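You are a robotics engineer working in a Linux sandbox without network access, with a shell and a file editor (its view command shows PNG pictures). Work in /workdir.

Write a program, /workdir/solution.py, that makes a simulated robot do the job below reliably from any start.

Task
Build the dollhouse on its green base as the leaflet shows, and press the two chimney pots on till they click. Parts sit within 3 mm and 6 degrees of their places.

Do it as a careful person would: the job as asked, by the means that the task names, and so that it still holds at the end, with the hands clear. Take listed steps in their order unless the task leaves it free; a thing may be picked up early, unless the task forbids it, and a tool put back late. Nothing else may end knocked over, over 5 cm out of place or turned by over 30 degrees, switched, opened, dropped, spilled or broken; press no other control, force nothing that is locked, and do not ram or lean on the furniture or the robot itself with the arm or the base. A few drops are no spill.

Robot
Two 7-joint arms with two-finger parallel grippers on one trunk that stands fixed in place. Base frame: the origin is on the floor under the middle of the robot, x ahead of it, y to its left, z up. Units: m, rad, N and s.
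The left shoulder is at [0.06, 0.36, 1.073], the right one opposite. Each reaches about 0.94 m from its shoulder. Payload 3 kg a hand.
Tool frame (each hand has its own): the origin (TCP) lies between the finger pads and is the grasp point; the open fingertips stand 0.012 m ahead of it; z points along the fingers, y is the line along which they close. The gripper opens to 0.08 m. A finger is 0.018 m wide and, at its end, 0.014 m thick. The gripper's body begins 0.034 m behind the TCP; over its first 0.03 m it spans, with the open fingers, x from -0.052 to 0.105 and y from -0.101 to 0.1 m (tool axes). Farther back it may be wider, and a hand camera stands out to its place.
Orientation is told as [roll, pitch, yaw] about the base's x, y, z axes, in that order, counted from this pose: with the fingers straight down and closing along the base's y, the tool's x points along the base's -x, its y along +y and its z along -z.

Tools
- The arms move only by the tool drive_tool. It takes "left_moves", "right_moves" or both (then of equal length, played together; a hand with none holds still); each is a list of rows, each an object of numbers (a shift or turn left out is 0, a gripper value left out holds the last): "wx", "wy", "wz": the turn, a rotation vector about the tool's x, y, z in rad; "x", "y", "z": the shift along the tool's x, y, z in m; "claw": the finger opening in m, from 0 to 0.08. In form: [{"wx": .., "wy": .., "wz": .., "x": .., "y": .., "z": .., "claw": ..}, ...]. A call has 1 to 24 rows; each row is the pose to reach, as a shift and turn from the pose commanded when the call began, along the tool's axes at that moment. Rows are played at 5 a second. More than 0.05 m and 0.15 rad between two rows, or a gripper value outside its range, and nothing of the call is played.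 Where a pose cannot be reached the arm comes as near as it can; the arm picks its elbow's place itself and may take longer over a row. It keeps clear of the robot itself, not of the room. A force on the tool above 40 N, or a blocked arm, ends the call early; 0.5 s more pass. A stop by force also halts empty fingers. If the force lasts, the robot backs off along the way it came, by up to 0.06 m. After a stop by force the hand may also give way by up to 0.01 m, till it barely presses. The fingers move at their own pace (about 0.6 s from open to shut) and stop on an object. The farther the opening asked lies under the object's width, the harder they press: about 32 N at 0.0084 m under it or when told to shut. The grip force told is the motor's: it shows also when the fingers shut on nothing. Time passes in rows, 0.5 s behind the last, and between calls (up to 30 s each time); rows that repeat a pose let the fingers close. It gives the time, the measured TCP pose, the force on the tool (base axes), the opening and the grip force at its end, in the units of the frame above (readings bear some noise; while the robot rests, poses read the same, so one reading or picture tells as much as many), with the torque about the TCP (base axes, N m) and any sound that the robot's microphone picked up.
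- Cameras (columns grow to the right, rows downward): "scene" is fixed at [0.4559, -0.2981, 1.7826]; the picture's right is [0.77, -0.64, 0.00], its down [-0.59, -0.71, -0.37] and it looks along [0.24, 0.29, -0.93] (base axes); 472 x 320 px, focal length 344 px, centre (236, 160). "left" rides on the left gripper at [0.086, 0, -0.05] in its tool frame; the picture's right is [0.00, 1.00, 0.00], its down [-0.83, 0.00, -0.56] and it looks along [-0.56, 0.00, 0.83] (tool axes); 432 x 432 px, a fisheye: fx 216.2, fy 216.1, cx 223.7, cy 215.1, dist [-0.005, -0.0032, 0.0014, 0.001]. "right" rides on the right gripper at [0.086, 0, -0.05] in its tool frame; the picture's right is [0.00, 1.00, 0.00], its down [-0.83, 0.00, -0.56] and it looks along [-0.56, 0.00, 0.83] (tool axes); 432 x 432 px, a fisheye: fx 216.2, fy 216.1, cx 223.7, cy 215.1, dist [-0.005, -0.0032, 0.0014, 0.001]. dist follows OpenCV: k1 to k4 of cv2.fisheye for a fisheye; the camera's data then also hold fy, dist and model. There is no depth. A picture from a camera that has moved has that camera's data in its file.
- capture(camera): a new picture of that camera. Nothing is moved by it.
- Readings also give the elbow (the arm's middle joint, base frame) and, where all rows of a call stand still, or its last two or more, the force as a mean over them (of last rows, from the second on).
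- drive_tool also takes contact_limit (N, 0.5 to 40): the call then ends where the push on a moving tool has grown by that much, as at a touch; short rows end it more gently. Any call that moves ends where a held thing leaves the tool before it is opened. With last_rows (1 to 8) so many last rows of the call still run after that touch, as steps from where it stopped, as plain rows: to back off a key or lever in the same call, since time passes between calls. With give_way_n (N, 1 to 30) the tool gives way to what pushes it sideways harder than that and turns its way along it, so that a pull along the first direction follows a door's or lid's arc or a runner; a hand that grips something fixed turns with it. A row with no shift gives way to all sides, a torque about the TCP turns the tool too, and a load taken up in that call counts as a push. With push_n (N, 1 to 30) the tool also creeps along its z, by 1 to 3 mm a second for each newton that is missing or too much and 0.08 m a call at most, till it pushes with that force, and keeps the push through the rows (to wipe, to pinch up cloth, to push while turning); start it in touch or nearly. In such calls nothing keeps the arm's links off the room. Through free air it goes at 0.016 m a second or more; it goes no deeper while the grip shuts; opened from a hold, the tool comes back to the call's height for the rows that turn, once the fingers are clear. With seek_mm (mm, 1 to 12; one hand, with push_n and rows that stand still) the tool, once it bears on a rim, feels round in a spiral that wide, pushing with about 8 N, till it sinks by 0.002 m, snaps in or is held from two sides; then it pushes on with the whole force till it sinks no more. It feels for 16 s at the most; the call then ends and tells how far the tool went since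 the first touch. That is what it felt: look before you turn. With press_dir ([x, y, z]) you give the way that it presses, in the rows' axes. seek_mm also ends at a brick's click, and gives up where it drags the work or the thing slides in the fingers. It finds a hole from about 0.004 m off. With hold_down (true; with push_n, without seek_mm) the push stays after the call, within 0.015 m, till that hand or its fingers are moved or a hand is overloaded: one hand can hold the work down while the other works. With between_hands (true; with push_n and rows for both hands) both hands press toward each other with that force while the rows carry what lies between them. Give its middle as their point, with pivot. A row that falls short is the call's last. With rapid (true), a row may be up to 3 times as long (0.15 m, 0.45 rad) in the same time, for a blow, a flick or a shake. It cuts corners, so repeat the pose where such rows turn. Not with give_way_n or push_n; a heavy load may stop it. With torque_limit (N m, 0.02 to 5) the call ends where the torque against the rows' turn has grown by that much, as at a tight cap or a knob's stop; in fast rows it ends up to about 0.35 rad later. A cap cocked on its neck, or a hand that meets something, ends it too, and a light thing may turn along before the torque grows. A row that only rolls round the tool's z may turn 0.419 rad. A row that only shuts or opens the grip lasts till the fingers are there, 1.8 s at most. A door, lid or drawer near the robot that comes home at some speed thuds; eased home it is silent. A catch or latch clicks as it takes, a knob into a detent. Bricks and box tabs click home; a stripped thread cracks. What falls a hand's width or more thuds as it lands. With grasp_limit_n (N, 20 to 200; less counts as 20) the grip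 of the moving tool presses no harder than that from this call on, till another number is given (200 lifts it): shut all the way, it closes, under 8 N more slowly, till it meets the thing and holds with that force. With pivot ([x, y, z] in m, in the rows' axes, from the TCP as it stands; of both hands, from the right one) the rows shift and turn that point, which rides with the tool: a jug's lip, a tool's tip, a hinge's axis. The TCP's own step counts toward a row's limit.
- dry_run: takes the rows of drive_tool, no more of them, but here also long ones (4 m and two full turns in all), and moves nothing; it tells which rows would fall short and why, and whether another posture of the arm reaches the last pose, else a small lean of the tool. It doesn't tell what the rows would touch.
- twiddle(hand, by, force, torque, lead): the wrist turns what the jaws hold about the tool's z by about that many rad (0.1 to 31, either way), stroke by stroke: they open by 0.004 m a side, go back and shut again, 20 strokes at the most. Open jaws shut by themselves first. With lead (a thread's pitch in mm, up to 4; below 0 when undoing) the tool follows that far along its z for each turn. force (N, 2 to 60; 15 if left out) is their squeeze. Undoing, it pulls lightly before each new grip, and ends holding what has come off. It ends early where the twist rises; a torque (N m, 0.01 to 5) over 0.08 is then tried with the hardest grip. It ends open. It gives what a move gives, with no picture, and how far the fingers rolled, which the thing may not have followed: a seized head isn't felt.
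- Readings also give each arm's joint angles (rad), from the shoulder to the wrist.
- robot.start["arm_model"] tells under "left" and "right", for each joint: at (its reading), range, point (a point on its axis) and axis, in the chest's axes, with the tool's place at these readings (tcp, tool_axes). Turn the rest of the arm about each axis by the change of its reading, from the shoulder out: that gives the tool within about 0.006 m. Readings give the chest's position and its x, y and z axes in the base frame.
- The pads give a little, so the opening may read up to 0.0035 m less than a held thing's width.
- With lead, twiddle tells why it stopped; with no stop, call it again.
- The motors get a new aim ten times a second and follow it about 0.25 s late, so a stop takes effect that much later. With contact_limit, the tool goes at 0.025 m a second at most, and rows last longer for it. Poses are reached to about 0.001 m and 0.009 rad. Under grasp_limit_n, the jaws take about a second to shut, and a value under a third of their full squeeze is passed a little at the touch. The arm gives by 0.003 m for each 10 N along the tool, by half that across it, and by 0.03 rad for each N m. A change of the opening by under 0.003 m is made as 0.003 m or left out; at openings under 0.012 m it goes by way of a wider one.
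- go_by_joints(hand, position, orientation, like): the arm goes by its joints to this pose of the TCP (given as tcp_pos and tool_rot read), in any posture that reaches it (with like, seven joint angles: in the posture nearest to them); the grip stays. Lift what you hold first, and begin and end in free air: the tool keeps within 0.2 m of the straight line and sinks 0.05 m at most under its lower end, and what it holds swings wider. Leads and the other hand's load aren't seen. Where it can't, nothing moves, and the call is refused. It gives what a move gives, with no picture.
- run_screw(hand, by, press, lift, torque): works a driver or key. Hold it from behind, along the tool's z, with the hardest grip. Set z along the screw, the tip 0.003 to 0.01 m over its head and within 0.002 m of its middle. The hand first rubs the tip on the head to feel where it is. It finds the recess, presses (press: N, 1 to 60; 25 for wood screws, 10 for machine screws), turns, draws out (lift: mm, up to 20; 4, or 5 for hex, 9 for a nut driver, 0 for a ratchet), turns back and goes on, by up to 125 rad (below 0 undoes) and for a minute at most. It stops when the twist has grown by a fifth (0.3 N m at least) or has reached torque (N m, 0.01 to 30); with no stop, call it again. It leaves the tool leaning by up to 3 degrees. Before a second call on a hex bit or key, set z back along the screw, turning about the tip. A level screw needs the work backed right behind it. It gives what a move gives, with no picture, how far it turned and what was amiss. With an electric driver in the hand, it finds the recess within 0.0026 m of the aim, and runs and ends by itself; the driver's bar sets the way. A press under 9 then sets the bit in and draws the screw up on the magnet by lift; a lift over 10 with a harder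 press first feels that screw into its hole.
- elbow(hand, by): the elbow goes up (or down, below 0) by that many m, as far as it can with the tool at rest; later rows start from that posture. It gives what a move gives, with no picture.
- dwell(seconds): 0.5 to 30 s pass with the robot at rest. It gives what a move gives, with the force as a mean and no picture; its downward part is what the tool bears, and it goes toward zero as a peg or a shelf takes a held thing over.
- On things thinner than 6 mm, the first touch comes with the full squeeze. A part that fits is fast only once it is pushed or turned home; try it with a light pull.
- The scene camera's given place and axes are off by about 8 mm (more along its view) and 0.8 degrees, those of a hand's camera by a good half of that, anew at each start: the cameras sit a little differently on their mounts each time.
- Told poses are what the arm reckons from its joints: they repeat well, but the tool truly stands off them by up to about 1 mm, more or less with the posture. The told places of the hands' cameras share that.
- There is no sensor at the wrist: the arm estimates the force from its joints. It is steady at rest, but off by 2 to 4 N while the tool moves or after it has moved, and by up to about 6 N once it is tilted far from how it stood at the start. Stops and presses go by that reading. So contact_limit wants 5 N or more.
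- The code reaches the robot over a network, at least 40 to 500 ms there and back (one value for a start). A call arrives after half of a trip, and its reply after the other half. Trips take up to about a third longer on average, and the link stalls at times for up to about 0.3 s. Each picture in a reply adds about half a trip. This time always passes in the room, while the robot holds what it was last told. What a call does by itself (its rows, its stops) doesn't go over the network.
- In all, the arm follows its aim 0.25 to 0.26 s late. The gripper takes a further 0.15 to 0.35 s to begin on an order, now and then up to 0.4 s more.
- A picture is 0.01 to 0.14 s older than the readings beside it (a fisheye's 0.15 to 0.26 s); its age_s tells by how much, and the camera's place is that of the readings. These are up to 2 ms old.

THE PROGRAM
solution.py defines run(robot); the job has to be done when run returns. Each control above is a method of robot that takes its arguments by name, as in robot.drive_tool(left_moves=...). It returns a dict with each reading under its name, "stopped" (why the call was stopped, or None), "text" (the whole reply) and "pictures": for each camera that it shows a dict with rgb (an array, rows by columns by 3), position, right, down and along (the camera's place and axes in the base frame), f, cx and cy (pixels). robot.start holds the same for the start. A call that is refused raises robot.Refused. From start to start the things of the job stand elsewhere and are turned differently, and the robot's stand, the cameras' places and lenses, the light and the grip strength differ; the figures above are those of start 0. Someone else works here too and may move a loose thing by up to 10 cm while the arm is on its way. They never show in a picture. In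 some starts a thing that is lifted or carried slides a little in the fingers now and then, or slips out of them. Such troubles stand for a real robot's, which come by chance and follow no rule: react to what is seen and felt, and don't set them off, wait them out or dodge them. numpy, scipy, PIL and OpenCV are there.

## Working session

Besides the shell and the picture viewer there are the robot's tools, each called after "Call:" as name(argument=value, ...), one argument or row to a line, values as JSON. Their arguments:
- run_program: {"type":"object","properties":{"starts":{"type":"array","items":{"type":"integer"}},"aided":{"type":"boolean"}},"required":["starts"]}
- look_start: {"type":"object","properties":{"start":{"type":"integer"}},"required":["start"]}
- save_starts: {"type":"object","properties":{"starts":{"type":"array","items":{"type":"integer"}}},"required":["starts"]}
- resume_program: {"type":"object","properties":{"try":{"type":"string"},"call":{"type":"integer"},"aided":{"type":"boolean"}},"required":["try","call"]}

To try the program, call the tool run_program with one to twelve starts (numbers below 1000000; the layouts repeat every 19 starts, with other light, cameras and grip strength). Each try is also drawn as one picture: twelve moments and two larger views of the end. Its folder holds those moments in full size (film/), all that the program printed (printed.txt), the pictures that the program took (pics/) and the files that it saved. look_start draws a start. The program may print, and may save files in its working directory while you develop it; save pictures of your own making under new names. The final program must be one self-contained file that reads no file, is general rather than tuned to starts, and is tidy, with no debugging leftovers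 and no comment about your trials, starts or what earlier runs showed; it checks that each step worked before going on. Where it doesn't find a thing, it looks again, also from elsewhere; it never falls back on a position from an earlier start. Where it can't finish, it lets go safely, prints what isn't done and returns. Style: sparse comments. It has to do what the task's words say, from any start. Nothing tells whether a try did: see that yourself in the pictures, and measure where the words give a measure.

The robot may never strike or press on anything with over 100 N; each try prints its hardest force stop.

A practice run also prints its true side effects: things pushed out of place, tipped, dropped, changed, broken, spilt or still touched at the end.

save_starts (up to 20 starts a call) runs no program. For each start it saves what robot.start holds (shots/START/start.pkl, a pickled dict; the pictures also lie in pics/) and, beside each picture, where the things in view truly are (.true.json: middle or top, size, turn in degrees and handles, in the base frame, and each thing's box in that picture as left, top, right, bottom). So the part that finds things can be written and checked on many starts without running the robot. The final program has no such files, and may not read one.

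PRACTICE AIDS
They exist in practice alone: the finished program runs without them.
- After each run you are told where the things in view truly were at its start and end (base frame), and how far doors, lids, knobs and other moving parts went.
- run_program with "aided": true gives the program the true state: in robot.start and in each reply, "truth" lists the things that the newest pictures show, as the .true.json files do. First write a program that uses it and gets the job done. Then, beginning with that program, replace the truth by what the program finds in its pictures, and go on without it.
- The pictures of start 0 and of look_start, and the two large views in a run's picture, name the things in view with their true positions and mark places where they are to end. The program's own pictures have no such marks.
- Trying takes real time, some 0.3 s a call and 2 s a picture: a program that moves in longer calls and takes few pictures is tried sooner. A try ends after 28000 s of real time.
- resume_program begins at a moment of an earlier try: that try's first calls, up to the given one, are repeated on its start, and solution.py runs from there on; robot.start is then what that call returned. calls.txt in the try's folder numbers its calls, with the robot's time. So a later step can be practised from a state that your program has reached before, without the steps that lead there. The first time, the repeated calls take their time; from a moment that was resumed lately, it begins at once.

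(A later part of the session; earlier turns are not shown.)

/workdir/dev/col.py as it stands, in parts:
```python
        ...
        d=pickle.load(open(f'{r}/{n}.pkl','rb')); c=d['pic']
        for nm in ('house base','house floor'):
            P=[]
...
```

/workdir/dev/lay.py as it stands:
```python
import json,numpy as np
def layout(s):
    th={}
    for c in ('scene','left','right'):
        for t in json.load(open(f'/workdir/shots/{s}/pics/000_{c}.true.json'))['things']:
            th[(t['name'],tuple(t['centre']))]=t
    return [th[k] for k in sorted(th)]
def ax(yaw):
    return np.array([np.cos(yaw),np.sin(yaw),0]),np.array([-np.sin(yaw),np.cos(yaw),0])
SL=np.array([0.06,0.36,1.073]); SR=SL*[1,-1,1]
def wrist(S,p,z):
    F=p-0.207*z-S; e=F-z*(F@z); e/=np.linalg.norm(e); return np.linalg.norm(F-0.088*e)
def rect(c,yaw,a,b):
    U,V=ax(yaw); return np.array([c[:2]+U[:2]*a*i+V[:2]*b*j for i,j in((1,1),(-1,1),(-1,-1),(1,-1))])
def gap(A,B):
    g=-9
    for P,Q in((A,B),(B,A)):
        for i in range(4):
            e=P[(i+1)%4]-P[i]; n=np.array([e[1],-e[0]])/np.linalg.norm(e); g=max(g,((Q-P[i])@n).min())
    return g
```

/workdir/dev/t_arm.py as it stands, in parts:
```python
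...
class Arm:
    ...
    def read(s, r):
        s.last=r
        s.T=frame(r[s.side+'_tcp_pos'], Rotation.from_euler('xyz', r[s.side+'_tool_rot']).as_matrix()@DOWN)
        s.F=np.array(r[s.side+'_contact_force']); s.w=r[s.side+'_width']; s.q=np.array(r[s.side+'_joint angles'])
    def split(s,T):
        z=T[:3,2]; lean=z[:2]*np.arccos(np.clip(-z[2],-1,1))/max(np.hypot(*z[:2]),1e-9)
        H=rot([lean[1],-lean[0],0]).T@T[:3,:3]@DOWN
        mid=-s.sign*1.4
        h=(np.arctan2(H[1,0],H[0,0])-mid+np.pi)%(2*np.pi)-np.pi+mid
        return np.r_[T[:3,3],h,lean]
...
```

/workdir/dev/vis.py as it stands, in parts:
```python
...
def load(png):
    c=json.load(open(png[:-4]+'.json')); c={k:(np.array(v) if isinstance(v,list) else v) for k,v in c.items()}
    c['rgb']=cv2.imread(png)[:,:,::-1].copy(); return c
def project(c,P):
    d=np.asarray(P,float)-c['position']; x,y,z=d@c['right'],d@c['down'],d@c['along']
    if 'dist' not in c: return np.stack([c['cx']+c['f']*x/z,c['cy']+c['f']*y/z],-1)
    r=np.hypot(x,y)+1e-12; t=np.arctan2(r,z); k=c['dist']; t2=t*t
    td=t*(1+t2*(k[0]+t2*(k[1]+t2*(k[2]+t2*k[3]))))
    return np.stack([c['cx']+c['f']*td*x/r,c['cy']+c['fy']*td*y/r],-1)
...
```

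View /workdir/v/a.png

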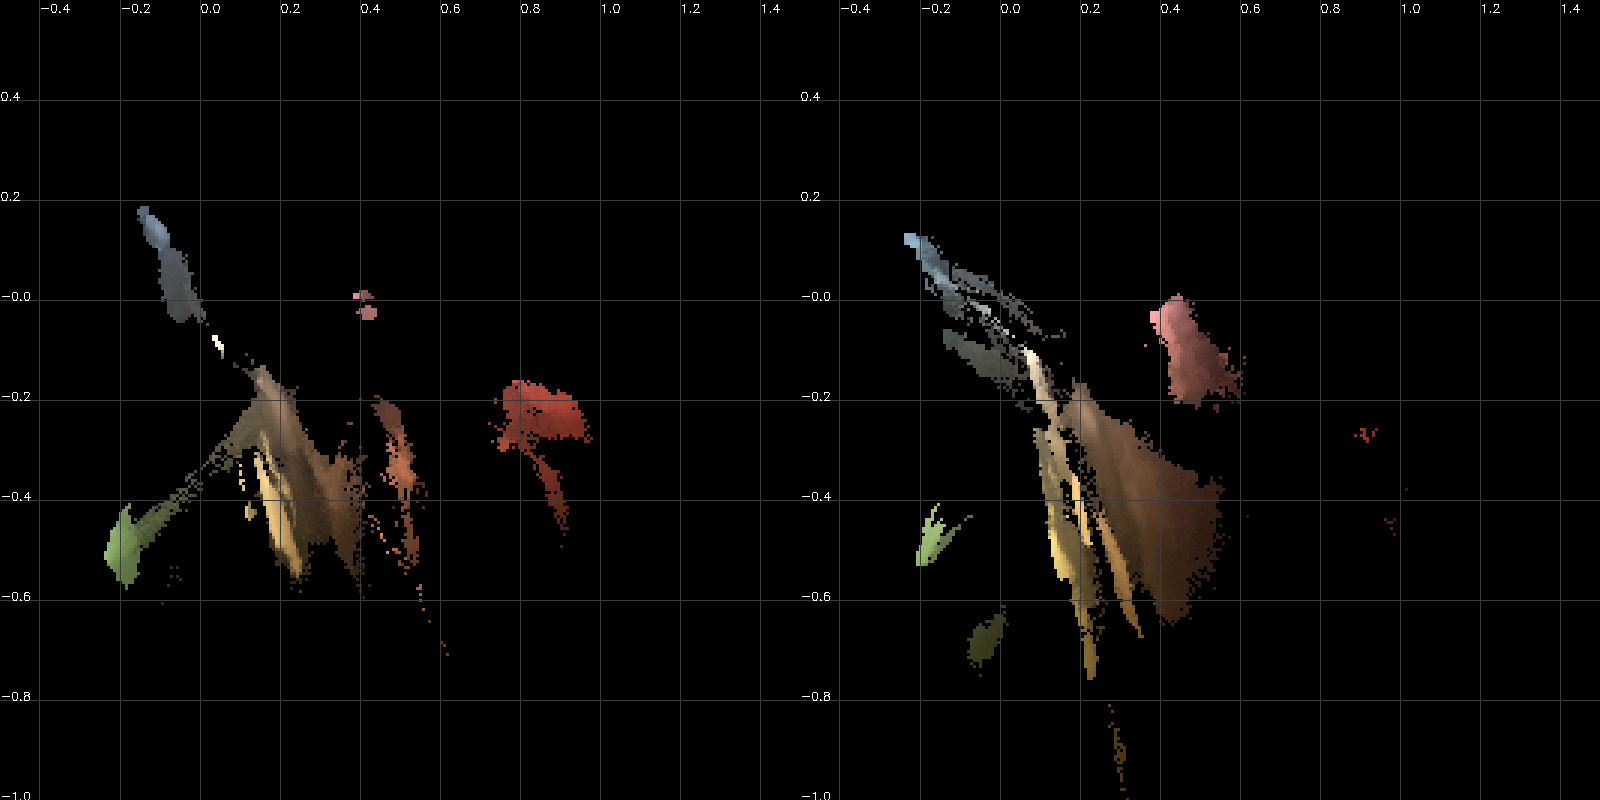

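```bash
mkdir -p /workdir/src; cd /workdir; cat > src/a_geometry.py <<'E'
"""Builds the dollhouse from the leaflet with two arms and their hand cameras."""
import itertools

import cv2
import numpy as np
from scipy.ndimage import map_coordinates
from scipy.spatial import ConvexHull
from scipy.spatial.transform import Rotation

MM = 0.001
UP = np.array([0.0, 0.0, 1.0])
TABLE = 0.72
inv = np.linalg.inv
norm = np.linalg.norm


# ---------------------------------------------------------------- geometry

def rot(vector):
    return Rotation.from_rotvec(vector).as_matrix()


def rotvec(R):
    return Rotation.from_matrix(R).as_rotvec()


def frame(p=(0, 0, 0), R=np.eye(3)):
    T = np.eye(4)
    T[:3, :3], T[:3, 3] = R, p
    return T


def flat(x, y, z, yaw=0.0):
    return frame((x, y, z), rot(yaw * UP))


def twisted(T, twist):
    return T @ frame(twist[:3], rot(twist[3:]))


def twist_between(A, B):
    D = inv(A) @ B
    return np.r_[D[:3, 3], rotvec(D[:3, :3])]


def shifted(T, by):
    return frame(by) @ T


def apply(T, points):
    return np.asarray(points) @ T[:3, :3].T + T[:3, 3]


def yaw_of(T):
    return np.arctan2(T[1, 0], T[0, 0])


def wrap(angle):
    return (angle + np.pi) % (2 * np.pi) - np.pi


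def unit(v):
    return v / np.maximum(norm(v, axis=-1, keepdims=True), 1e-12)


class Solid:
    """A convex piece of one colour, from corners in mm."""

    def __init__(self, colour, corners):
        self.colour, self.corners = colour, np.array(corners, float) * MM
        faces = ConvexHull(self.corners).equations
        self.planes = faces[np.unique(faces.round(6) + 0.0, axis=0, return_index=True)[1]]

    def edges(self, spacing=2.5 * MM):
        on = abs(self.corners @ self.planes[:, :3].T + self.planes[:, 3]) < 1e-7
        for i, j in itertools.combinations(range(len(self.planes)), 2):
            ends = self.corners[on[:, i] & on[:, j]]
            if len(ends) == 2:
                n = max(1, int(norm(ends[1] - ends[0]) / spacing))
                for k in (np.arange(n) + 0.5) / n:
                    yield np.r_[ends[0] + k * (ends[1] - ends[0]), unit(ends[1] - ends[0]),
                                self.planes[i, :3], self.planes[j, :3]]


def box(colour, xs, ys, zs):
    return Solid(colour, list(itertools.product(xs, ys, zs)))


def lathe(colour, x, y, profile, sides=12):
    turns = 2 * np.pi * np.arange(sides) / sides
    return Solid(colour, [(x + r * np.cos(t), y + r * np.sin(t), z) for r, z in profile for t in turns])


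class Shape:
    """Solids and round holes (x, y, z of the rim, radius; mm), with points along their edges."""

    def __init__(self, solids, holes=()):
        self.solids = solids
        self.colours = np.array([COLOUR[s.colour] for s in solids])
        self.planes = np.vstack([s.planes for s in solids])
        self.first = np.cumsum([0] + [len(s.planes) for s in solids[:-1]])
        self.corners = np.vstack([s.corners for s in solids])
        self.low, self.high = self.corners.min(0), self.corners.max(0)
        self.middle = (self.low + self.high) / 2
        self.radius = norm(self.corners - self.middle, axis=1).max()
        rows = [np.r_[e, k, 0] for k, s in enumerate(solids) for e in s.edges()]
        for (x, y, z, r), t in itertools.product(np.array(holes) * MM, np.arange(8) * np.pi / 4):
            out = np.array([np.cos(t), np.sin(t), 0])
            point = np.array([x, y, z]) + r * out
            owner = self.depths(point[None] - 1e-4 * UP)[0].argmin()
            rows.append(np.r_[point, np.cross(UP, out), UP, -out, owner, 1])
        rows = np.array(rows)
        self.points, self.tangents, self.face_a, self.face_b = np.split(rows[:, :12], 4, axis=1)
        self.owner, self.is_hole = rows[:, 12].astype(int), rows[:, 13] > 0

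    def depths(self, points):
        return np.maximum.reduceat(points @ self.planes[:, :3].T + self.planes[:, 3], self.first, axis=1)

    def distance(self, points):
        return self.depths(points).min(1)

    def cast(self, origin, rays):
        """Range, solid and face normal of the first hit of each ray."""
        slope = rays @ self.planes[:, :3].T
        slope[slope == 0] = 1e-12
        t = -(self.planes[:, :3] @ origin + self.planes[:, 3]) / slope
        entries = np.where(slope < 0, t, -np.inf)
        enter = np.maximum.reduceat(entries, self.first, axis=1)
        leave = np.minimum.reduceat(np.where(slope > 0, t, np.inf), self.first, axis=1)
        enter = np.where((enter < leave) & (enter > 0), enter, np.inf)
        reach = enter.min(1)
        return reach, enter.argmin(1), self.planes[(entries == reach[:, None]).argmax(1), :3]


class Body:
    """A shape at a pose, which is relative to the carrier if it has one."""

    def __init__(self, name, shape, local=np.eye(4), carrier=None):
        self.name, self.shape, self.local, self.carrier = name, shape, local, carrier

    @property
    def T(self):
        return self.carrier.T @ self.local if self.carrier else self.local

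    @T.setter
    def T(self, T):
        self.local = inv(self.carrier.T) @ T if self.carrier else T

    def hand_to(self, carrier):
        T, self.carrier = self.T, carrier
        self.T = T

    def rides_on(self, other):
        return self is other or (isinstance(self.carrier, Body) and self.carrier.rides_on(other))

    def distance(self, points):
        return self.shape.distance(apply(inv(self.T), points))


E
cat > src/b_parts.py <<'E'
# ---------------------------------------------------------------- the parts, in mm
# x runs along the house's width, y toward its back; z = 0 is the face that a part rests on.

NAMES = ('other', 'green', 'wood', 'yellow', 'blue', 'pink', 'white', 'red', 'slate', 'orange', 'brown')
COLOUR = {name: k for k, name in enumerate(NAMES)}


def peg(x, y, z, way):
    return lathe('wood', x, y, [(2.7, z), (2.7, z + way * 5), (1.6, z + way * 7.5)], 10)


def long_wall(left_sill, right_sill):
    spans = [(-95, -69, 70), (-69, -31, left_sill), (-31, 31, 70), (31, 69, right_sill), (69, 95, 70)]
    return Shape([box('pink', (a, b), (-4, 4), (0, top)) for a, b, top in spans]
                 + [peg(-75, 0, 0, -1), peg(75, 0, 0, -1), peg(0, 0, 70, 1)])


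def short_wall(colour, spans):
    return Shape([box(colour, (-4, 4), (a, b), (low, 70)) for a, b, low in spans]
                 + [peg(0, -30, 0, -1), peg(0, 30, 0, -1), peg(0, 0, 70, 1)])


def insert(height):
    return Shape([box('white', (-22, 22), (-7.5, -4.5), (0, height)), box('white', (-22, 22), (4.5, 7.5), (0, height)),
                  box('white', (-18, 18), (-4.5, 4.5), (0, height))])


WALL_HOLES = [(x, y) for x in (-91, 0, 91) for y in (-34, 26)] + [(-75, 46), (75, 46)]
TOP_HOLES = [(-91, -4), (0, -4), (91, -4), (0, 46)]
BASE = Shape([box('green', (-110, 110), (-65, 65), (0, 18))],
             [(x, y, 18, 3.1) for x, y in WALL_HOLES + [(27, -22), (27, 14)]])
FLOOR = Shape([box('wood', (-100, 13), (-54, 54), (0, 9)), box('wood', (42, 100), (-54, 54), (0, 9)),
               box('wood', (13, 42), (-54, -17), (0, 9)), box('wood', (13, 42), (31.5, 54), (0, 9))],
              [(x, y, 9, 3.1) for x, y in WALL_HOLES + TOP_HOLES])
DOOR_WALL, WINDOW_WALL = long_wall(6, 26), long_wall(26, 26)
SIDE_WALL = short_wall('yellow', [(-45, 45, 0)])
INNER_WALL = short_wall('blue', [(-45, -15, 0), (-15, 15, 50), (15, 45, 0)])
WINDOW, DOOR = insert(44), insert(64)


E
cat > src/c_vision.py <<'E'
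# ---------------------------------------------------------------- seeing

MOUNT = frame((0.086, 0, -0.05), np.array([[0, -0.8274, -0.5617], [1, 0, 0], [0, -0.5617, 0.8274]]))


class View:
    """A hand camera's picture. The arm holds the camera's calibration."""

    def __init__(self, picture, arm, hand=None):
        axes = np.column_stack([picture['right'], picture['down'], picture['along']])
        self.told = frame(picture['position'], Rotation.from_matrix(axes).as_matrix())
        self.arm, self.hand, self.error = arm, hand, np.zeros(6)
        self.focal = np.array([picture['f'], picture['fy']])
        self.centre = np.array([picture['cx'], picture['cy']])
        self.lens = np.r_[np.array(picture['dist'])[::-1], 1]
        self.rgb = picture['rgb'][:, :, :3]

    @property
    def T(self):
        return twisted(self.told, self.arm.mount_error + self.error)

    def project(self, points):
        p = apply(inv(self.T), points)
        r = np.hypot(p[..., 0], p[..., 1]) + 1e-12
        angle = np.arctan2(r, p[..., 2])
        bent = angle * np.polyval(self.lens, np.minimum(angle, 1.3) ** 2)
        return self.centre + self.focal * p[..., :2] * (bent / r)[..., None]

    def rays(self, pixels):
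        q = (pixels - self.centre) / self.focal
        angle = bent = norm(q, axis=-1) + 1e-12
        for _ in range(3):
            angle = bent / np.polyval(self.lens, angle ** 2)
        return np.concatenate([q * (np.sin(angle) / bent)[..., None], np.cos(angle)[..., None]], -1) @ self.T[:3, :3].T

    def shows(self, pixels, margin=0):
        """Inside the lens circle and above the gripper's body."""
        u, v = np.moveaxis(pixels - self.centre, -1, 0)
        height, width = self.rgb.shape[:2]
        return ((np.hypot(u, v) < 218 - margin) & (v < 138 - u * u / 900 - margin) & (pixels[..., 1] > margin)
                & (pixels[..., 0] > margin) & (pixels[..., 0] < width - 1 - margin))

    def pixels(self, at):
        return sample(self.rgb.astype(np.float32), at)

    def cast(self, rays, bodies):
        """Range, body, solid, colour and normal of what each ray meets first."""
        n, eye = len(rays), self.T[:3, 3]
        reach, which, solid = np.full(n, np.inf), np.full(n, -1), np.full(n, -1)
        colour, normal = np.zeros(n, int), np.zeros((n, 3))
        for k, body in enumerate(list(bodies) + [self.hand] * bool(self.hand)):
            T, shape = body.T, body.shape
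            to = apply(T, shape.middle) - eye
            near = np.flatnonzero(norm(to - np.maximum(rays @ to, 0)[:, None] * rays, axis=1) < shape.radius)
            t, s, face = shape.cast(apply(inv(T), eye), rays[near] @ T[:3, :3])
            first = t < reach[near]
            hit = near[first]
            reach[hit], which[hit], solid[hit] = t[first], k, s[first]
            colour[hit], normal[hit] = shape.colours[s[first]], face[first] @ T[:3, :3].T
        return reach, which, solid, colour, normal


def sample(image, at):
    grid = at.reshape(-1, 2).astype(np.float32)
    count = len(grid)
    grid = np.resize(grid, (count // 1000 + 1, 1000, 2))
    values = cv2.remap(image, grid, None, cv2.INTER_LINEAR, borderMode=cv2.BORDER_REPLICATE)
    return values.reshape(-1, *image.shape[2:])[:count].reshape(at.shape[:-1] + image.shape[2:])


class Edges:
    """The edge points of one body that a view should show, and the colours on both sides."""

    def __init__(self, view, body, world):
        self.view, self.body = view, body
        T, shape, eye = body.T, body.shape, view.T[:3, 3]
        points = apply(T, shape.points)
        tangents, face_a, face_b = (v @ T[:3, :3].T for v in (shape.tangents, shape.face_a, shape.face_b))
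        sight = unit(points - eye)
        front_a, front_b = (face_a * sight).sum(1) < 0, (face_b * sight).sum(1) < 0
        crease = front_a & front_b & ((face_a * face_b).sum(1) < 0.6)
        pixels = view.project(points)
        along = (view.project(points + 1e-4 * tangents) - pixels) / 1e-4
        across = unit(along[:, ::-1] * [1, -1])
        outward = view.project(points + 1e-4 * np.where(shape.is_hole[:, None], face_b, face_a + face_b)) - pixels
        across *= np.sign((across * outward).sum(1) + 1e-12)[:, None]
        usable = np.where(shape.is_hole, (face_a * sight).sum(1) < -0.3, crease | (front_a != front_b))
        k = np.flatnonzero(usable & view.shows(pixels, 5) & (norm(along, axis=1) > 250))
        probes = np.vstack([pixels[k] - 2 * across[k], pixels[k] + 2 * across[k], pixels[k]])
        (_, _, reach), *sides = (np.split(v, 3) for v in view.cast(view.rays(probes), world))
        which, solid, colour, normal = sides
        own = [(which[i] == world.index(body)) & (solid[i] == shape.owner[k]) for i in (0, 1)]
        seam = (colour[0] == colour[1]) & ((normal[0] * normal[1]).sum(1) > 0.8)
        clear = reach > norm(points[k] - eye, axis=1) - 0.7 * MM
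        by_hand = (which[0] == len(world)) | (which[1] == len(world))
        good = np.where(shape.is_hole[k], own[0], own[0] & ~seam & (own[1] == crease[k])) & clear & ~by_hand
        k = k[good]
        self.index, self.local, self.across = k, shape.points[k], across[k]
        self.inside, self.outside, self.is_hole = colour[0][good], colour[1][good], shape.is_hole[k]
        self.weight = np.minimum(norm(along[k], axis=1) * 2.5 * MM / 4, 1.5)

    def scan(self, reach):
        """Finds the likeliest places of each edge point across its edge."""
        view, across = self.view, self.across
        self.origin = view.project(apply(self.body.T, self.local))
        steps = np.arange(-reach - 2.5, reach + 2.6, 0.5)
        line = self.origin[:, None] + steps[:, None] * across[:, None]
        side = (across[:, ::-1] * [1, -1])[:, None] * np.where(self.is_hole, 0.4, 1.2)[:, None, None]
        profile = sum(view.pixels(line + k * side) for k in (-1, 0, 1)) / 3
        change = profile[:, 6:-4] + profile[:, 7:-3] - profile[:, 4:-6] - profile[:, 3:-7]
        slope = norm(change, axis=2)
        strength = slope / (norm(profile[:, 5:-5], axis=2) + 40)
        strength = strength ** 2 / (strength ** 2 + 0.12 ** 2)
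        strength *= self.plausible(profile[:, 1:-9], profile[:, 9:-1]) * view.shows(line[:, 5:-5], 2)
        left, mid, right = slope[:, :-2], slope[:, 1:-1], slope[:, 2:]
        peaks = np.where((mid > left) & (mid >= right), strength[:, 1:-1], 0)
        places = steps[6:-6] + 0.25 * np.clip((right - left) / np.maximum(2 * mid - left - right, 1e-6), -1, 1)
        best = np.argsort(-peaks, axis=1)[:, :4]
        self.places, self.odds = np.take_along_axis(places, best, 1), np.take_along_axis(peaks, best, 1)

    def plausible(self, inner, outer):
        darker = outer.sum(2) < 0.9 * inner.sum(2)
        return np.where(self.is_hole[:, None], darker, 1.0)

    def match(self, blur):
        """Each point's way to its edge in px, and the belief in it."""
        self.points = apply(self.body.T, self.local)
        pixels = self.view.project(self.points)
        gaps = self.places - ((pixels - self.origin) * self.across).sum(1)[:, None]
        odds = self.odds * np.exp(-0.5 * (gaps / blur) ** 2)
        total = odds.sum(1) + 1e-9
        return pixels, (odds * gaps).sum(1) / total, total / (total + 0.12)


class Free:
    """A pose to be fitted, with the spread (m, rad; its own axes) that it may have about its guess."""

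    def __init__(self, body, spread, guess=None):
        self.body, self.spread = body, np.array(spread, float)
        self.guess = body.T if guess is None else guess


def fit(views, free, world, blurs=(4, 2, 1), seen=None, calibrate=False):
    """Moves the free bodies till their edges lie on those in the views; gives the edges."""
    seen = seen or [b for b in world if any(b.rides_on(f.body) for f in free)]
    arms = list({id(v.arm): v.arm for v in views}.values()) * calibrate
    loose = views * (len(views) > 1)
    spreads = ([f.spread for f in free] + [[0.006] * 3 + [0.02] * 3] * len(arms)
               + [[0.0004] * 3 + [0.0012] * 3] * len(loose))
    stiffness = 1 / np.concatenate(spreads) ** 2
    for blur in blurs:
        edges = [e for e in (Edges(v, b, world) for v in views for b in seen) if len(e.local)]
        for e in edges:
            e.scan(3 * blur)
        for sharp in (1, 0.85, 0.7, 0.6, 0.6):
            H = np.diag(stiffness)
            g = -stiffness * np.concatenate([twist_between(f.guess, f.body.T) for f in free]
                                            + [a.mount_error for a in arms] + [v.error for v in loose])
            for e in edges:
                pixels, gap, belief = e.match(blur * sharp)
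                pull = np.column_stack([((e.view.project(e.points + 1e-5 * axis) - pixels) * e.across).sum(1)
                                        for axis in np.eye(3)]) / 1e-5

                def lever(T):
                    return np.hstack([pull @ T[:3, :3], np.cross(e.points - T[:3, 3], pull) @ T[:3, :3]])

                J = np.zeros((len(gap), len(spreads), 6))
                movers = [k for k, f in enumerate(free) if e.body.rides_on(f.body)]
                for k in movers:
                    J[:, k] = lever(free[k].body.T)
                if arms:
                    J[:, len(free) + arms.index(e.view.arm)] = -lever(e.view.T)
                if loose:
                    J[:, len(free) + len(arms) + loose.index(e.view)] = -lever(e.view.T)
                J = J.reshape(len(gap), -1)
                weight = belief * e.weight / max(blur, 1) ** 2
                H += J.T @ (J * weight[:, None])
                g += J.T @ (weight * gap)
            steps = iter(np.linalg.solve(H, g).reshape(-1, 6))
            for f in free:
                f.body.T = twisted(f.body.T, next(steps))
            for a in arms:
                a.mount_error = a.mount_error + next(steps)
            for v in loose:
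                v.error = v.error + next(steps)
    for f, spread in zip(free, np.sqrt(np.diag(inv(H))).reshape(-1, 6)):
        f.doubt = spread
    return edges


def support(edges, body=None):
    """The share of edge points that lie on a fitting edge in the pictures, and their number."""
    edges = [e for e in edges if body is None or e.body is body]
    count = sum(e.weight.sum() for e in edges)
    return sum(e.match(0.8)[2] @ e.weight for e in edges) / max(count, 1), count


E
cat > dev/lib.py <<'E'
import pickle,glob,os,sys,time
_src=''.join(open(f).read() for f in sorted(glob.glob('/workdir/src/*.py')))
exec(compile(_src,'src','exec'))
np.set_printoptions(precision=2,suppress=True,linewidth=170)
class FA:
    def __init__(s): s.mount_error=np.zeros(6); s.balance=np.zeros(3)
FINGERS=lambda w: Shape([Solid('other',[(x,s*(w/2+y),z) for x in(-11,11) for y,z in((-1,14),(16,14),(27,-25),(27,-36),(-1,-36))]) for s in(-1,1)])
def loadv(f,arm):
    d=pickle.load(open(f,'rb')); v=View(d['pic'],arm); v.name=os.path.basename(f)[:-4]; v.truth=d.get('truth')
    v.hand=Body('hand',FINGERS(d.get('w',0.08)*1e3),v.told@inv(MOUNT)); return v
def save(p,im): cv2.imwrite(p,np.ascontiguousarray(im[:,:,::-1]))
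def tile(ims,cols):
    h=max(i.shape[0] for i in ims); w=max(i.shape[1] for i in ims)
    M=np.zeros((h*((len(ims)+cols-1)//cols),w*cols,3),np.uint8)
    for k,i in enumerate(ims): M[k//cols*h:k//cols*h+i.shape[0],k%cols*w:k%cols*w+i.shape[1]]=i
    return M
def draw(v,edges,s=2,crop=None,found=False):
    im=cv2.resize(v.rgb,None,fx=s,fy=s,interpolation=cv2.INTER_CUBIC)
    for e in edges:
        if e.view is not v: continue
        px,gap,b=e.match(0.8)
        for p,g,bb,a in zip(px,gap,b,e.across):
            q=((p+0.5)*s-0.5)*16
            cv2.circle(im,tuple(int(x) for x in q.round()),12,(0,255,255) if bb>0.5 else (255,0,255),-1,cv2.LINE_AA,4)
    if crop is not None: im=im[max(0,crop[1])*s:crop[3]*s,max(0,crop[0])*s:crop[2]*s]
    im=im.copy(); cv2.putText(im,getattr(v,'name',''),(3,14),0,0.5,(255,255,0)); return im
def around(v,body,pad=12):
    p=v.project(apply(body.T,body.shape.corners)); return [int(x) for x in np.r_[p.min(0)-pad,p.max(0)+pad]]
def ortho(v,o,ex,ey,w,h,res=0.0002,grid=0.01):
    a,b=np.meshgrid((np.arange(int(round(w/res)))+.5)*res,(np.arange(int(round(h/res)))+.5)*res)
    uv=v.project(np.array(o)+a[...,None]*np.array(ex)+b[...,None]*np.array(ey)).astype(np.float32)
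    im=cv2.remap(v.rgb,uv,None,cv2.INTER_CUBIC)
    if grid:
        n=int(round(grid/res))
        for dx in (-1,0):
            for dy in (-1,0): im[n+dx::n,n+dy::n]=(0,255,255)
    return im
def from_truth(truth):
    out=[]
    for t in truth:
        n=t['name']; x,y,z=t['centre']; yaw=np.radians(t['yaw']); foot=t['foot_top_z'][0]
        sh={'house base':BASE,'house floor':FLOOR,'door wall':DOOR_WALL,'window wall':WINDOW_WALL,'side wall':SIDE_WALL,'inner wall':INNER_WALL,'toy door':DOOR,'toy window':WINDOW,'staircase':globals().get('STAIRS')}[n]
        if sh is None: continue
        if n in('side wall','inner wall'): yaw-=np.pi/2
        out.append(Body(n,sh,flat(x,y,foot-sh.low[2],yaw)))
    return out
E
cat > dev/ba.py <<'E'
from lib import *
run=sys.argv[1]; L,R=FA(),FA()
vs=[loadv(f,L if os.path.basename(f)[0] in 'Ll' else R) for f in sorted(glob.glob(run+'/[LRlr][0-9]*.pkl'))]
tr={}
for v in vs:
    for t in v.truth or []: tr.setdefault((t['name'],round(t['centre'][0],2),round(t['centre'][1],2)),t)
world=from_truth(tr.values()); T0=[b.T for b in world]
seen=[b for b in world if b.name in('house base','house floor','door wall','window wall','side wall')]
free=[Free(b,[.002,.002,.0003 if 'house' in b.name else 0.001,.002,.002,.02]) for b in seen]
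t=time.time(); E=fit(vs,free,world,(8,5,3,1.5,1),calibrate=True); print(time.time()-t)
print(L.mount_error*1e3,R.mount_error*1e3)
for b,T in zip(world,T0):
    if b in seen: print(b.name,twist_between(T,b.T)*1e3,np.array(support(E,b)))
for v in vs: print(v.name,v.error*1e3,np.array(support([e for e in E if e.view is v])))
save('../v/a.png',tile([draw(v,E,2,(0,0,432,330)) for v in vs if v.name in sys.argv[2:]],2))
pickle.dump((L.mount_error,R.mount_error,{v.name:v.error for v in vs},[(b.name,b.T) for b in world]),open(run+'/ba.pk','wb'))
E
cd dev; python ba.py ../runs/012_start41 L1 L4 R1 R5
```

```text
6.724976301193237
[-0.19 -4.44  9.2   0.51 -1.43 -1.19] [ 2.62 -0.29  5.56  2.8  -9.79  6.87]
house base [ 0.64  0.   -0.25  0.28 -1.5  -4.72] [   0.86 1658.88]
door wall [ 0.74  0.1   0.18 -0.28  0.2  -3.18] [  0.75 887.17]
side wall [ 0.5  -0.26  0.28 -0.12  1.32  4.72] [  0.83 284.92]
side wall [ 0.08  0.09  0.34 -0.28 -0.37  5.27] [  0.83 500.01]
house floor [ 0.21 -0.5   0.31  0.29 -1.6   1.36] [   0.82 1704.48]
window wall [ 0.75  0.31 -0.06  2.58 -0.53 -4.56] [  0.78 671.76]
side wall [0.15 0.24 0.28 0.02 0.62 7.07] [  0.83 530.24]
side wall [ 0.18 -0.44  0.4   0.08  0.11  6.25] [  0.84 672.46]
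house floor [-0.16 -0.66  0.02  0.87 -1.57 -0.8 ] [   0.83 1340.44]
L0 [ 0.78  0.08 -0.18  0.57  1.33  0.05] [  0.82 656.64]
L1 [ 0.16 -0.26  0.33  0.47  1.36  1.09] [  0.8  818.45]
L2 [-0.07 -0.23 -0.82  0.55 -0.15  1.16] [  0.78 680.19]
L3 [-0.32  0.03  0.56 -0.82 -0.62 -0.9 ] [  0.83 743.8 ]
L4 [ 0.21  0.29 -0.03 -0.24 -0.22  0.27] [  0.81 755.44]
L5 [-0.32  0.01  0.04 -0.39 -1.45 -0.94] [  0.8  563.05]
L6 [-0.44  0.05  0.13 -0.14 -0.26 -0.74] [  0.83 542.14]
R0 [-0.53 -0.11 -0.04  0.28 -1.14  0.17] [  0.86 251.49]
R1 [-0.05  0.16  0.09 -0.6  -0.35 -0.7 ] [  0.85 505.71]
R2 [-0.27  0.25  0.23 -0.4  -0.83 -0.72] [  0.84 724.4 ]
R3 [-0.18 -0.42 -0.44  1.35  0.38 -1.44] [  0.83 551.94]
R4 [ 0.72 -0.06 -0.06 -0.38  0.45  1.76] [  0.85 311.54]
R5 [ 0.04  0.17  0.18 -0.46  0.51  0.41] [  0.83 472.67]
R6 [0.29 0.   0.07 0.22 0.94 0.54] [  0.85 672.9 ]
```

View /workdir/v/a.png

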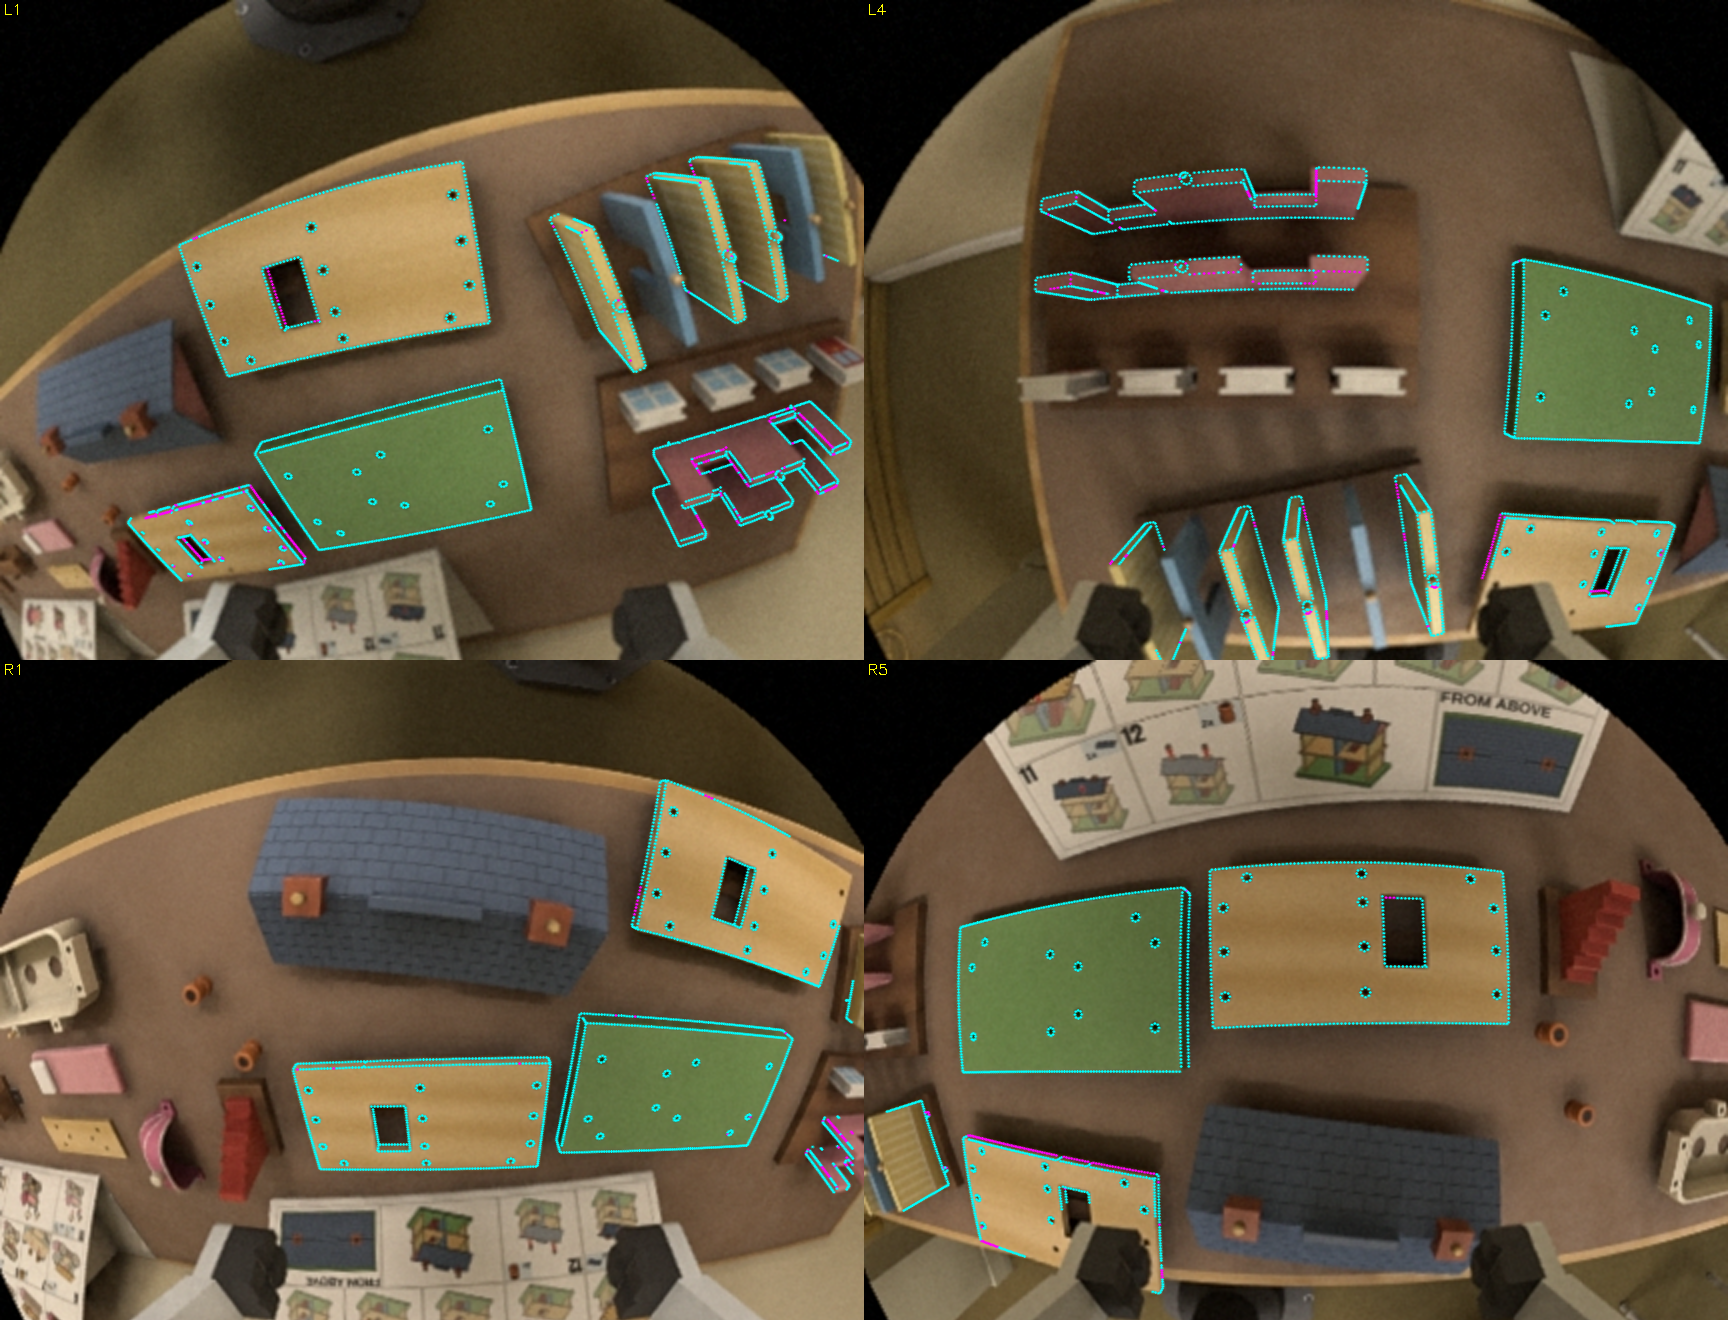

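```bash
cd /workdir/dev; cat > meas.py <<'E'
from lib import *
import json
from lay import layout
run='../runs/006_start0'; L,R=FA(),FA()
vs=[loadv(f,L if os.path.basename(f)[0] in 'Ll' else R) for f in sorted(glob.glob(run+'/[lr][0-9]*.pkl'))]
V={v.name:v for v in vs}
world=from_truth(layout(0)); T0=[b.T for b in world]
if not os.path.exists(run+'/ba.pk'):
    seen=[b for b in world if b.name in('house floor','door wall','window wall','side wall','inner wall')]
    free=[Free(b,[.001,.001,.0003 if 'house' in b.name else 0.0005,.002,.002,.02]) for b in seen]
    E=fit(vs,free,world,(10,8,5,3,1.5,1),calibrate=True)
    print(L.mount_error*1e3,R.mount_error*1e3)
    for b,T in zip(world,T0):
        if b in seen: print(b.name,twist_between(T,b.T)*1e3,np.array(support(E,b)))
    print([(v.name,round(support([e for e in E if e.view is v])[0],2)) for v in vs])
    pickle.dump((L.mount_error,R.mount_error,{v.name:v.error for v in vs},[b.T for b in world]),open(run+'/ba.pk','wb'))
L.mount_error,R.mount_error,er,Ts=pickle.load(open(run+'/ba.pk','rb'))
for v in vs: v.error=er[v.name]
for b,T in zip(world,Ts): b.T=T
def get(n,k=0): return [b for b in world if b.name==n][k]
def face(v,T,o,ex,ey,w,h,res=0.2):
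    im=ortho(V[v] if isinstance(v,str) else v,apply(T,np.array(o)*MM),T[:3,:3]@ex,T[:3,:3]@ey,w*MM,h*MM,res*MM)
    cv2.putText(im,f'{v if isinstance(v,str) else v.name} o={o}',(3,14),0,0.45,(255,255,0)); return im
E
cat > m2.py <<'E'
from meas import *
d=get('door wall').T; w=get('window wall').T
ims=[face('l1lw',d,(-110,-4,90),(1,0,0),(0,0,-1),220,110,0.25),face('l0win',d,(-110,-4,90),(1,0,0),(0,0,-1),220,110,0.25),
 face('l2lw',d,(-110,20,70),(1,0,0),(0,-1,0),220,110,0.25),face('l2lw',d,(-110,-30,34.5),(1,0,0),(0,-1,0),220,110,0.25),
 face('l1lw',d,(-140,-68.5,70),(1,0,0),(0,0,-1),220,110,0.25),face('l2lw',d,(-140,90,-7.5),(1,0,0),(0,-1,0),330,180,0.375)]
save('../v/a.png',tile(ims,2))
E
python m2.py
```

```text
[-1.    1.58 -3.96 -4.89  1.67  4.23] [4.34 3.31 0.19 0.16 4.86 1.08]
door wall [ 0.03  1.76  0.08  4.48 -1.02 -1.85] [   0.73 1806.72]
house floor [-0.71  0.7   0.11  0.47 -0.96  6.62] [   0.84 2038.68]
house floor [-0.94 -0.61  0.01 -1.3   0.72 -0.28] [   0.87 2514.35]
inner wall [ 0.09  0.69  0.18  1.    0.97 -4.06] [  0.84 414.3 ]
inner wall [-0.01  0.35  0.3   0.67 -0.75 -5.42] [  0.83 575.37]
side wall [-0.05  0.18 -0.09  0.45  1.25 -2.73] [  0.83 370.91]
side wall [-0.01  0.31  0.24  0.54  1.15 -3.99] [  0.86 460.01]
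side wall [-0.05  0.84  0.19  0.06  1.37 -5.52] [  0.85 494.15]
side wall [-0.14  0.83  0.43 -0.17 -0.27 -5.4 ] [  0.84 611.61]
window wall [ 0.48  2.15 -0.25  4.32 -2.5  -4.28] [   0.74 1428.21]
[('l0door', np.float64(0.78)), ('l0lw', np.float64(0.73)), ('l0w', np.float64(0.83)), ('l0win', np.float64(0.78)), ('l1lw', np.float64(0.77)), ('l1w', np.float64(0.8)), ('l2door', np.float64(0.77)), ('l2lw', np.float64(0.81)), ('l2w', np.float64(0.82)), ('l2win', np.float64(0.77)), ('r0base', np.float64(0.84)), ('r0f1', np.float64(0.82)), ('r0f2', np.float64(0.86)), ('r0pot', np.float64(0.85)), ('r0roof', np.float64(0.85)), ('r0st', np.float64(0.88)), ('r1f1', np.float64(0.87)), ('r1pot', np.float64(0.8)), ('r1roof', np.float64(0.83)), ('r2base', np.float64(0.87)), ('r2f1', np.float64(0.85)), ('r2f2', np.float64(0.86)), ('r2pot', np.float64(0.88)), ('r2roof', np.float64(0.87)), ('r2st', np.float64(0.87))]
```

View /workdir/v/a.png

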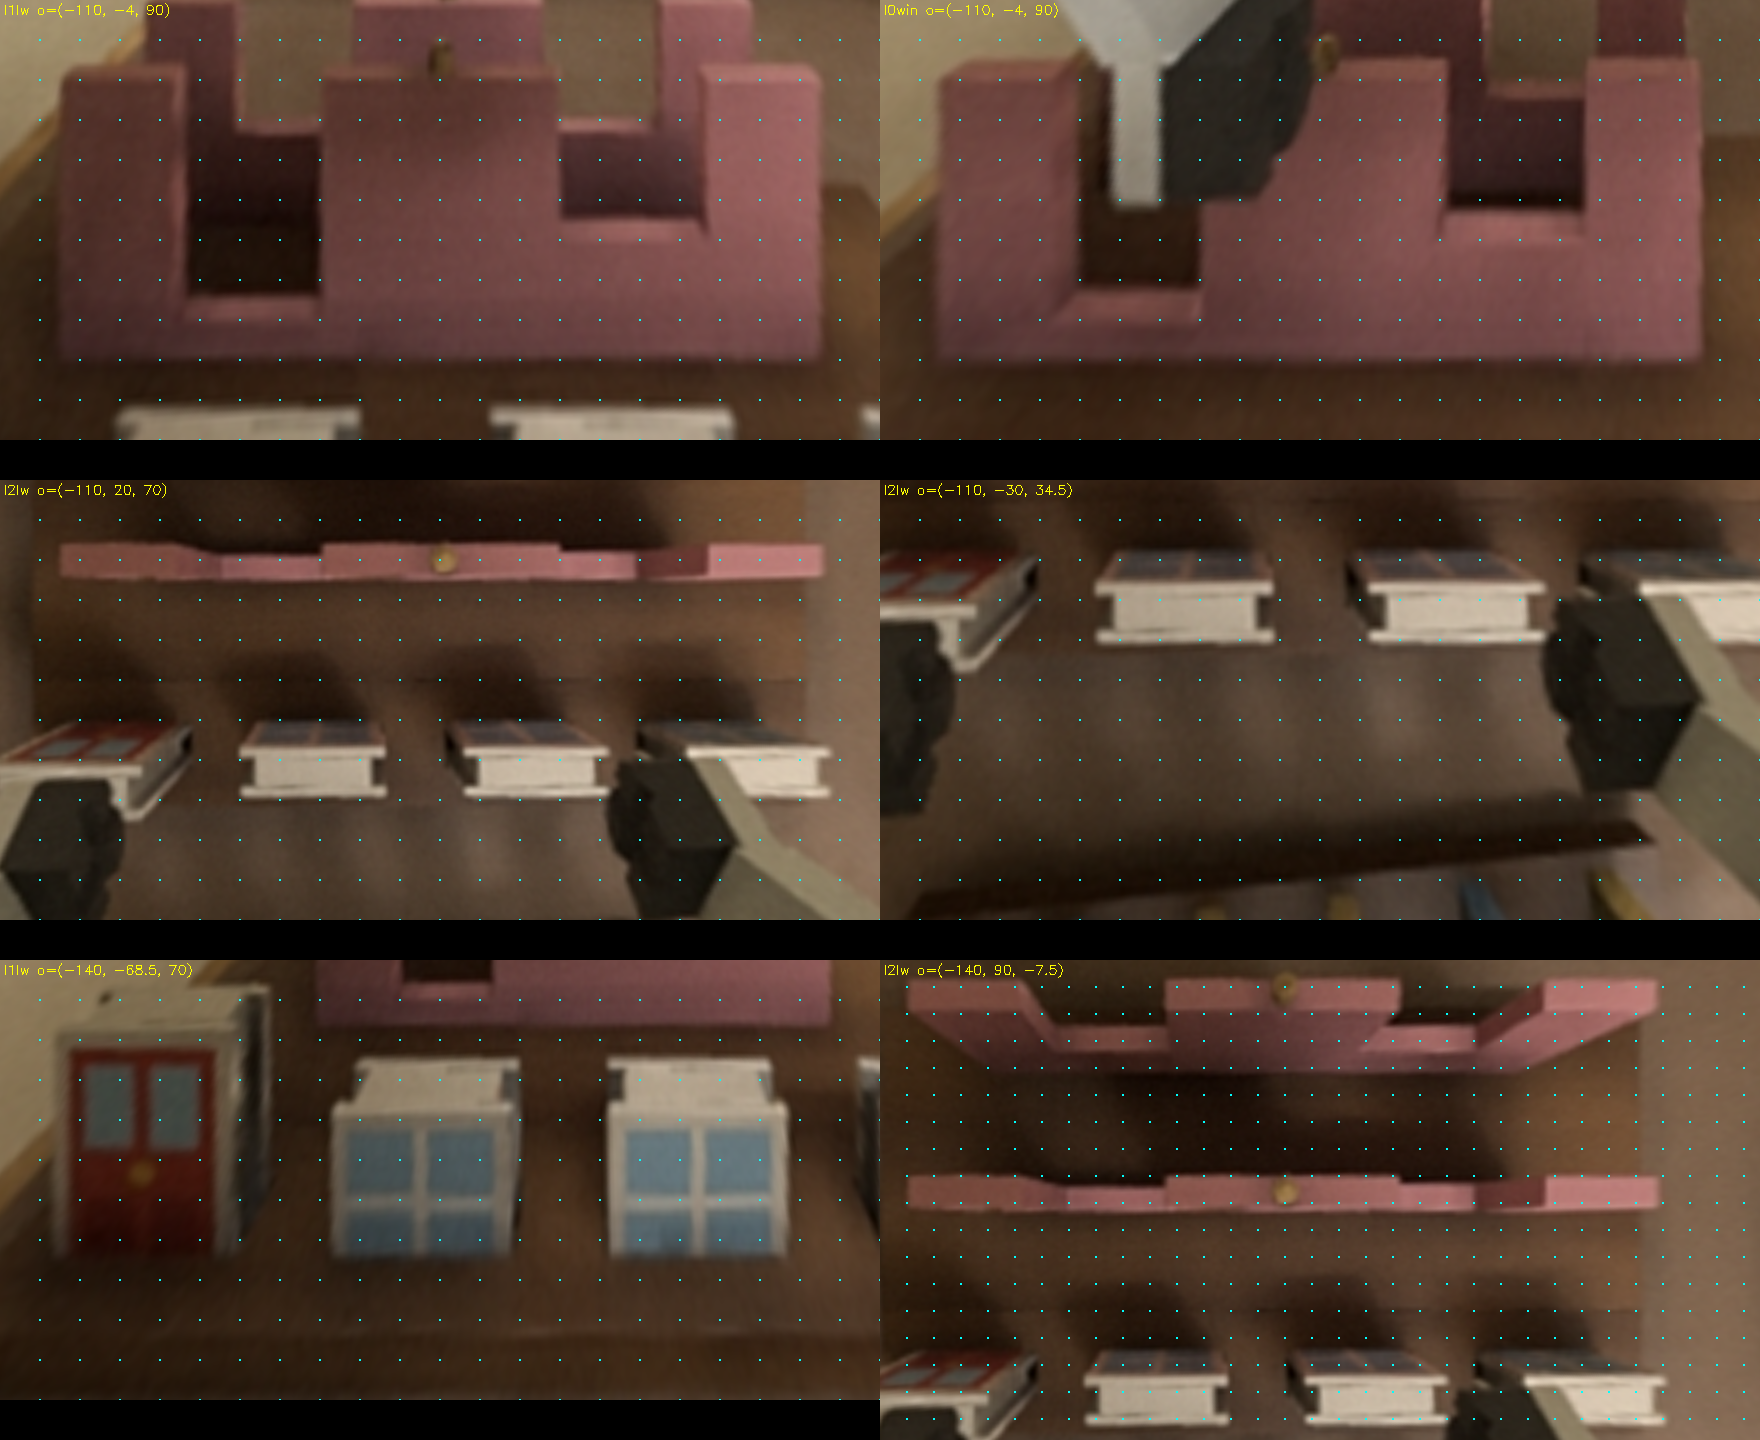

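```bash
cd /workdir/dev; cat > m3.py <<'E'
from meas import *
I=flat(0.65,-0.27,0.72,-np.pi/2); S=flat(0.894,-0.455,0.72,np.radians(-87))
ims=[face('r2roof',I,(-130,80,80),(1,0,0),(0,-1,0),260,160,0.3),face('r0roof',I,(-130,80,80),(1,0,0),(0,-1,0),260,160,0.3),
 face('r0f2',I,(-130,80,25),(1,0,0),(0,-1,0),260,160,0.3),face('r1roof',I,(-130,80,25),(1,0,0),(0,-1,0),260,160,0.3),
 np.hstack([face('r2f2',S,(-13,60,100),(0,-1,0),(0,0,-1),120,120,0.28),face('r1pot',S,(13,60,100),(0,-1,0),(0,0,-1),120,120,0.28)]),
 np.hstack([face('r2st',S,(-60,60,14),(1,0,0),(0,-1,0),120,120,0.28),face('r0pot',I,(108,-60,110),(0,1,0),(0,0,-1),120,120,0.28)])]
save('../v/a.png',tile(ims,2))
E
python m3.py
```

```text
(no output)
```

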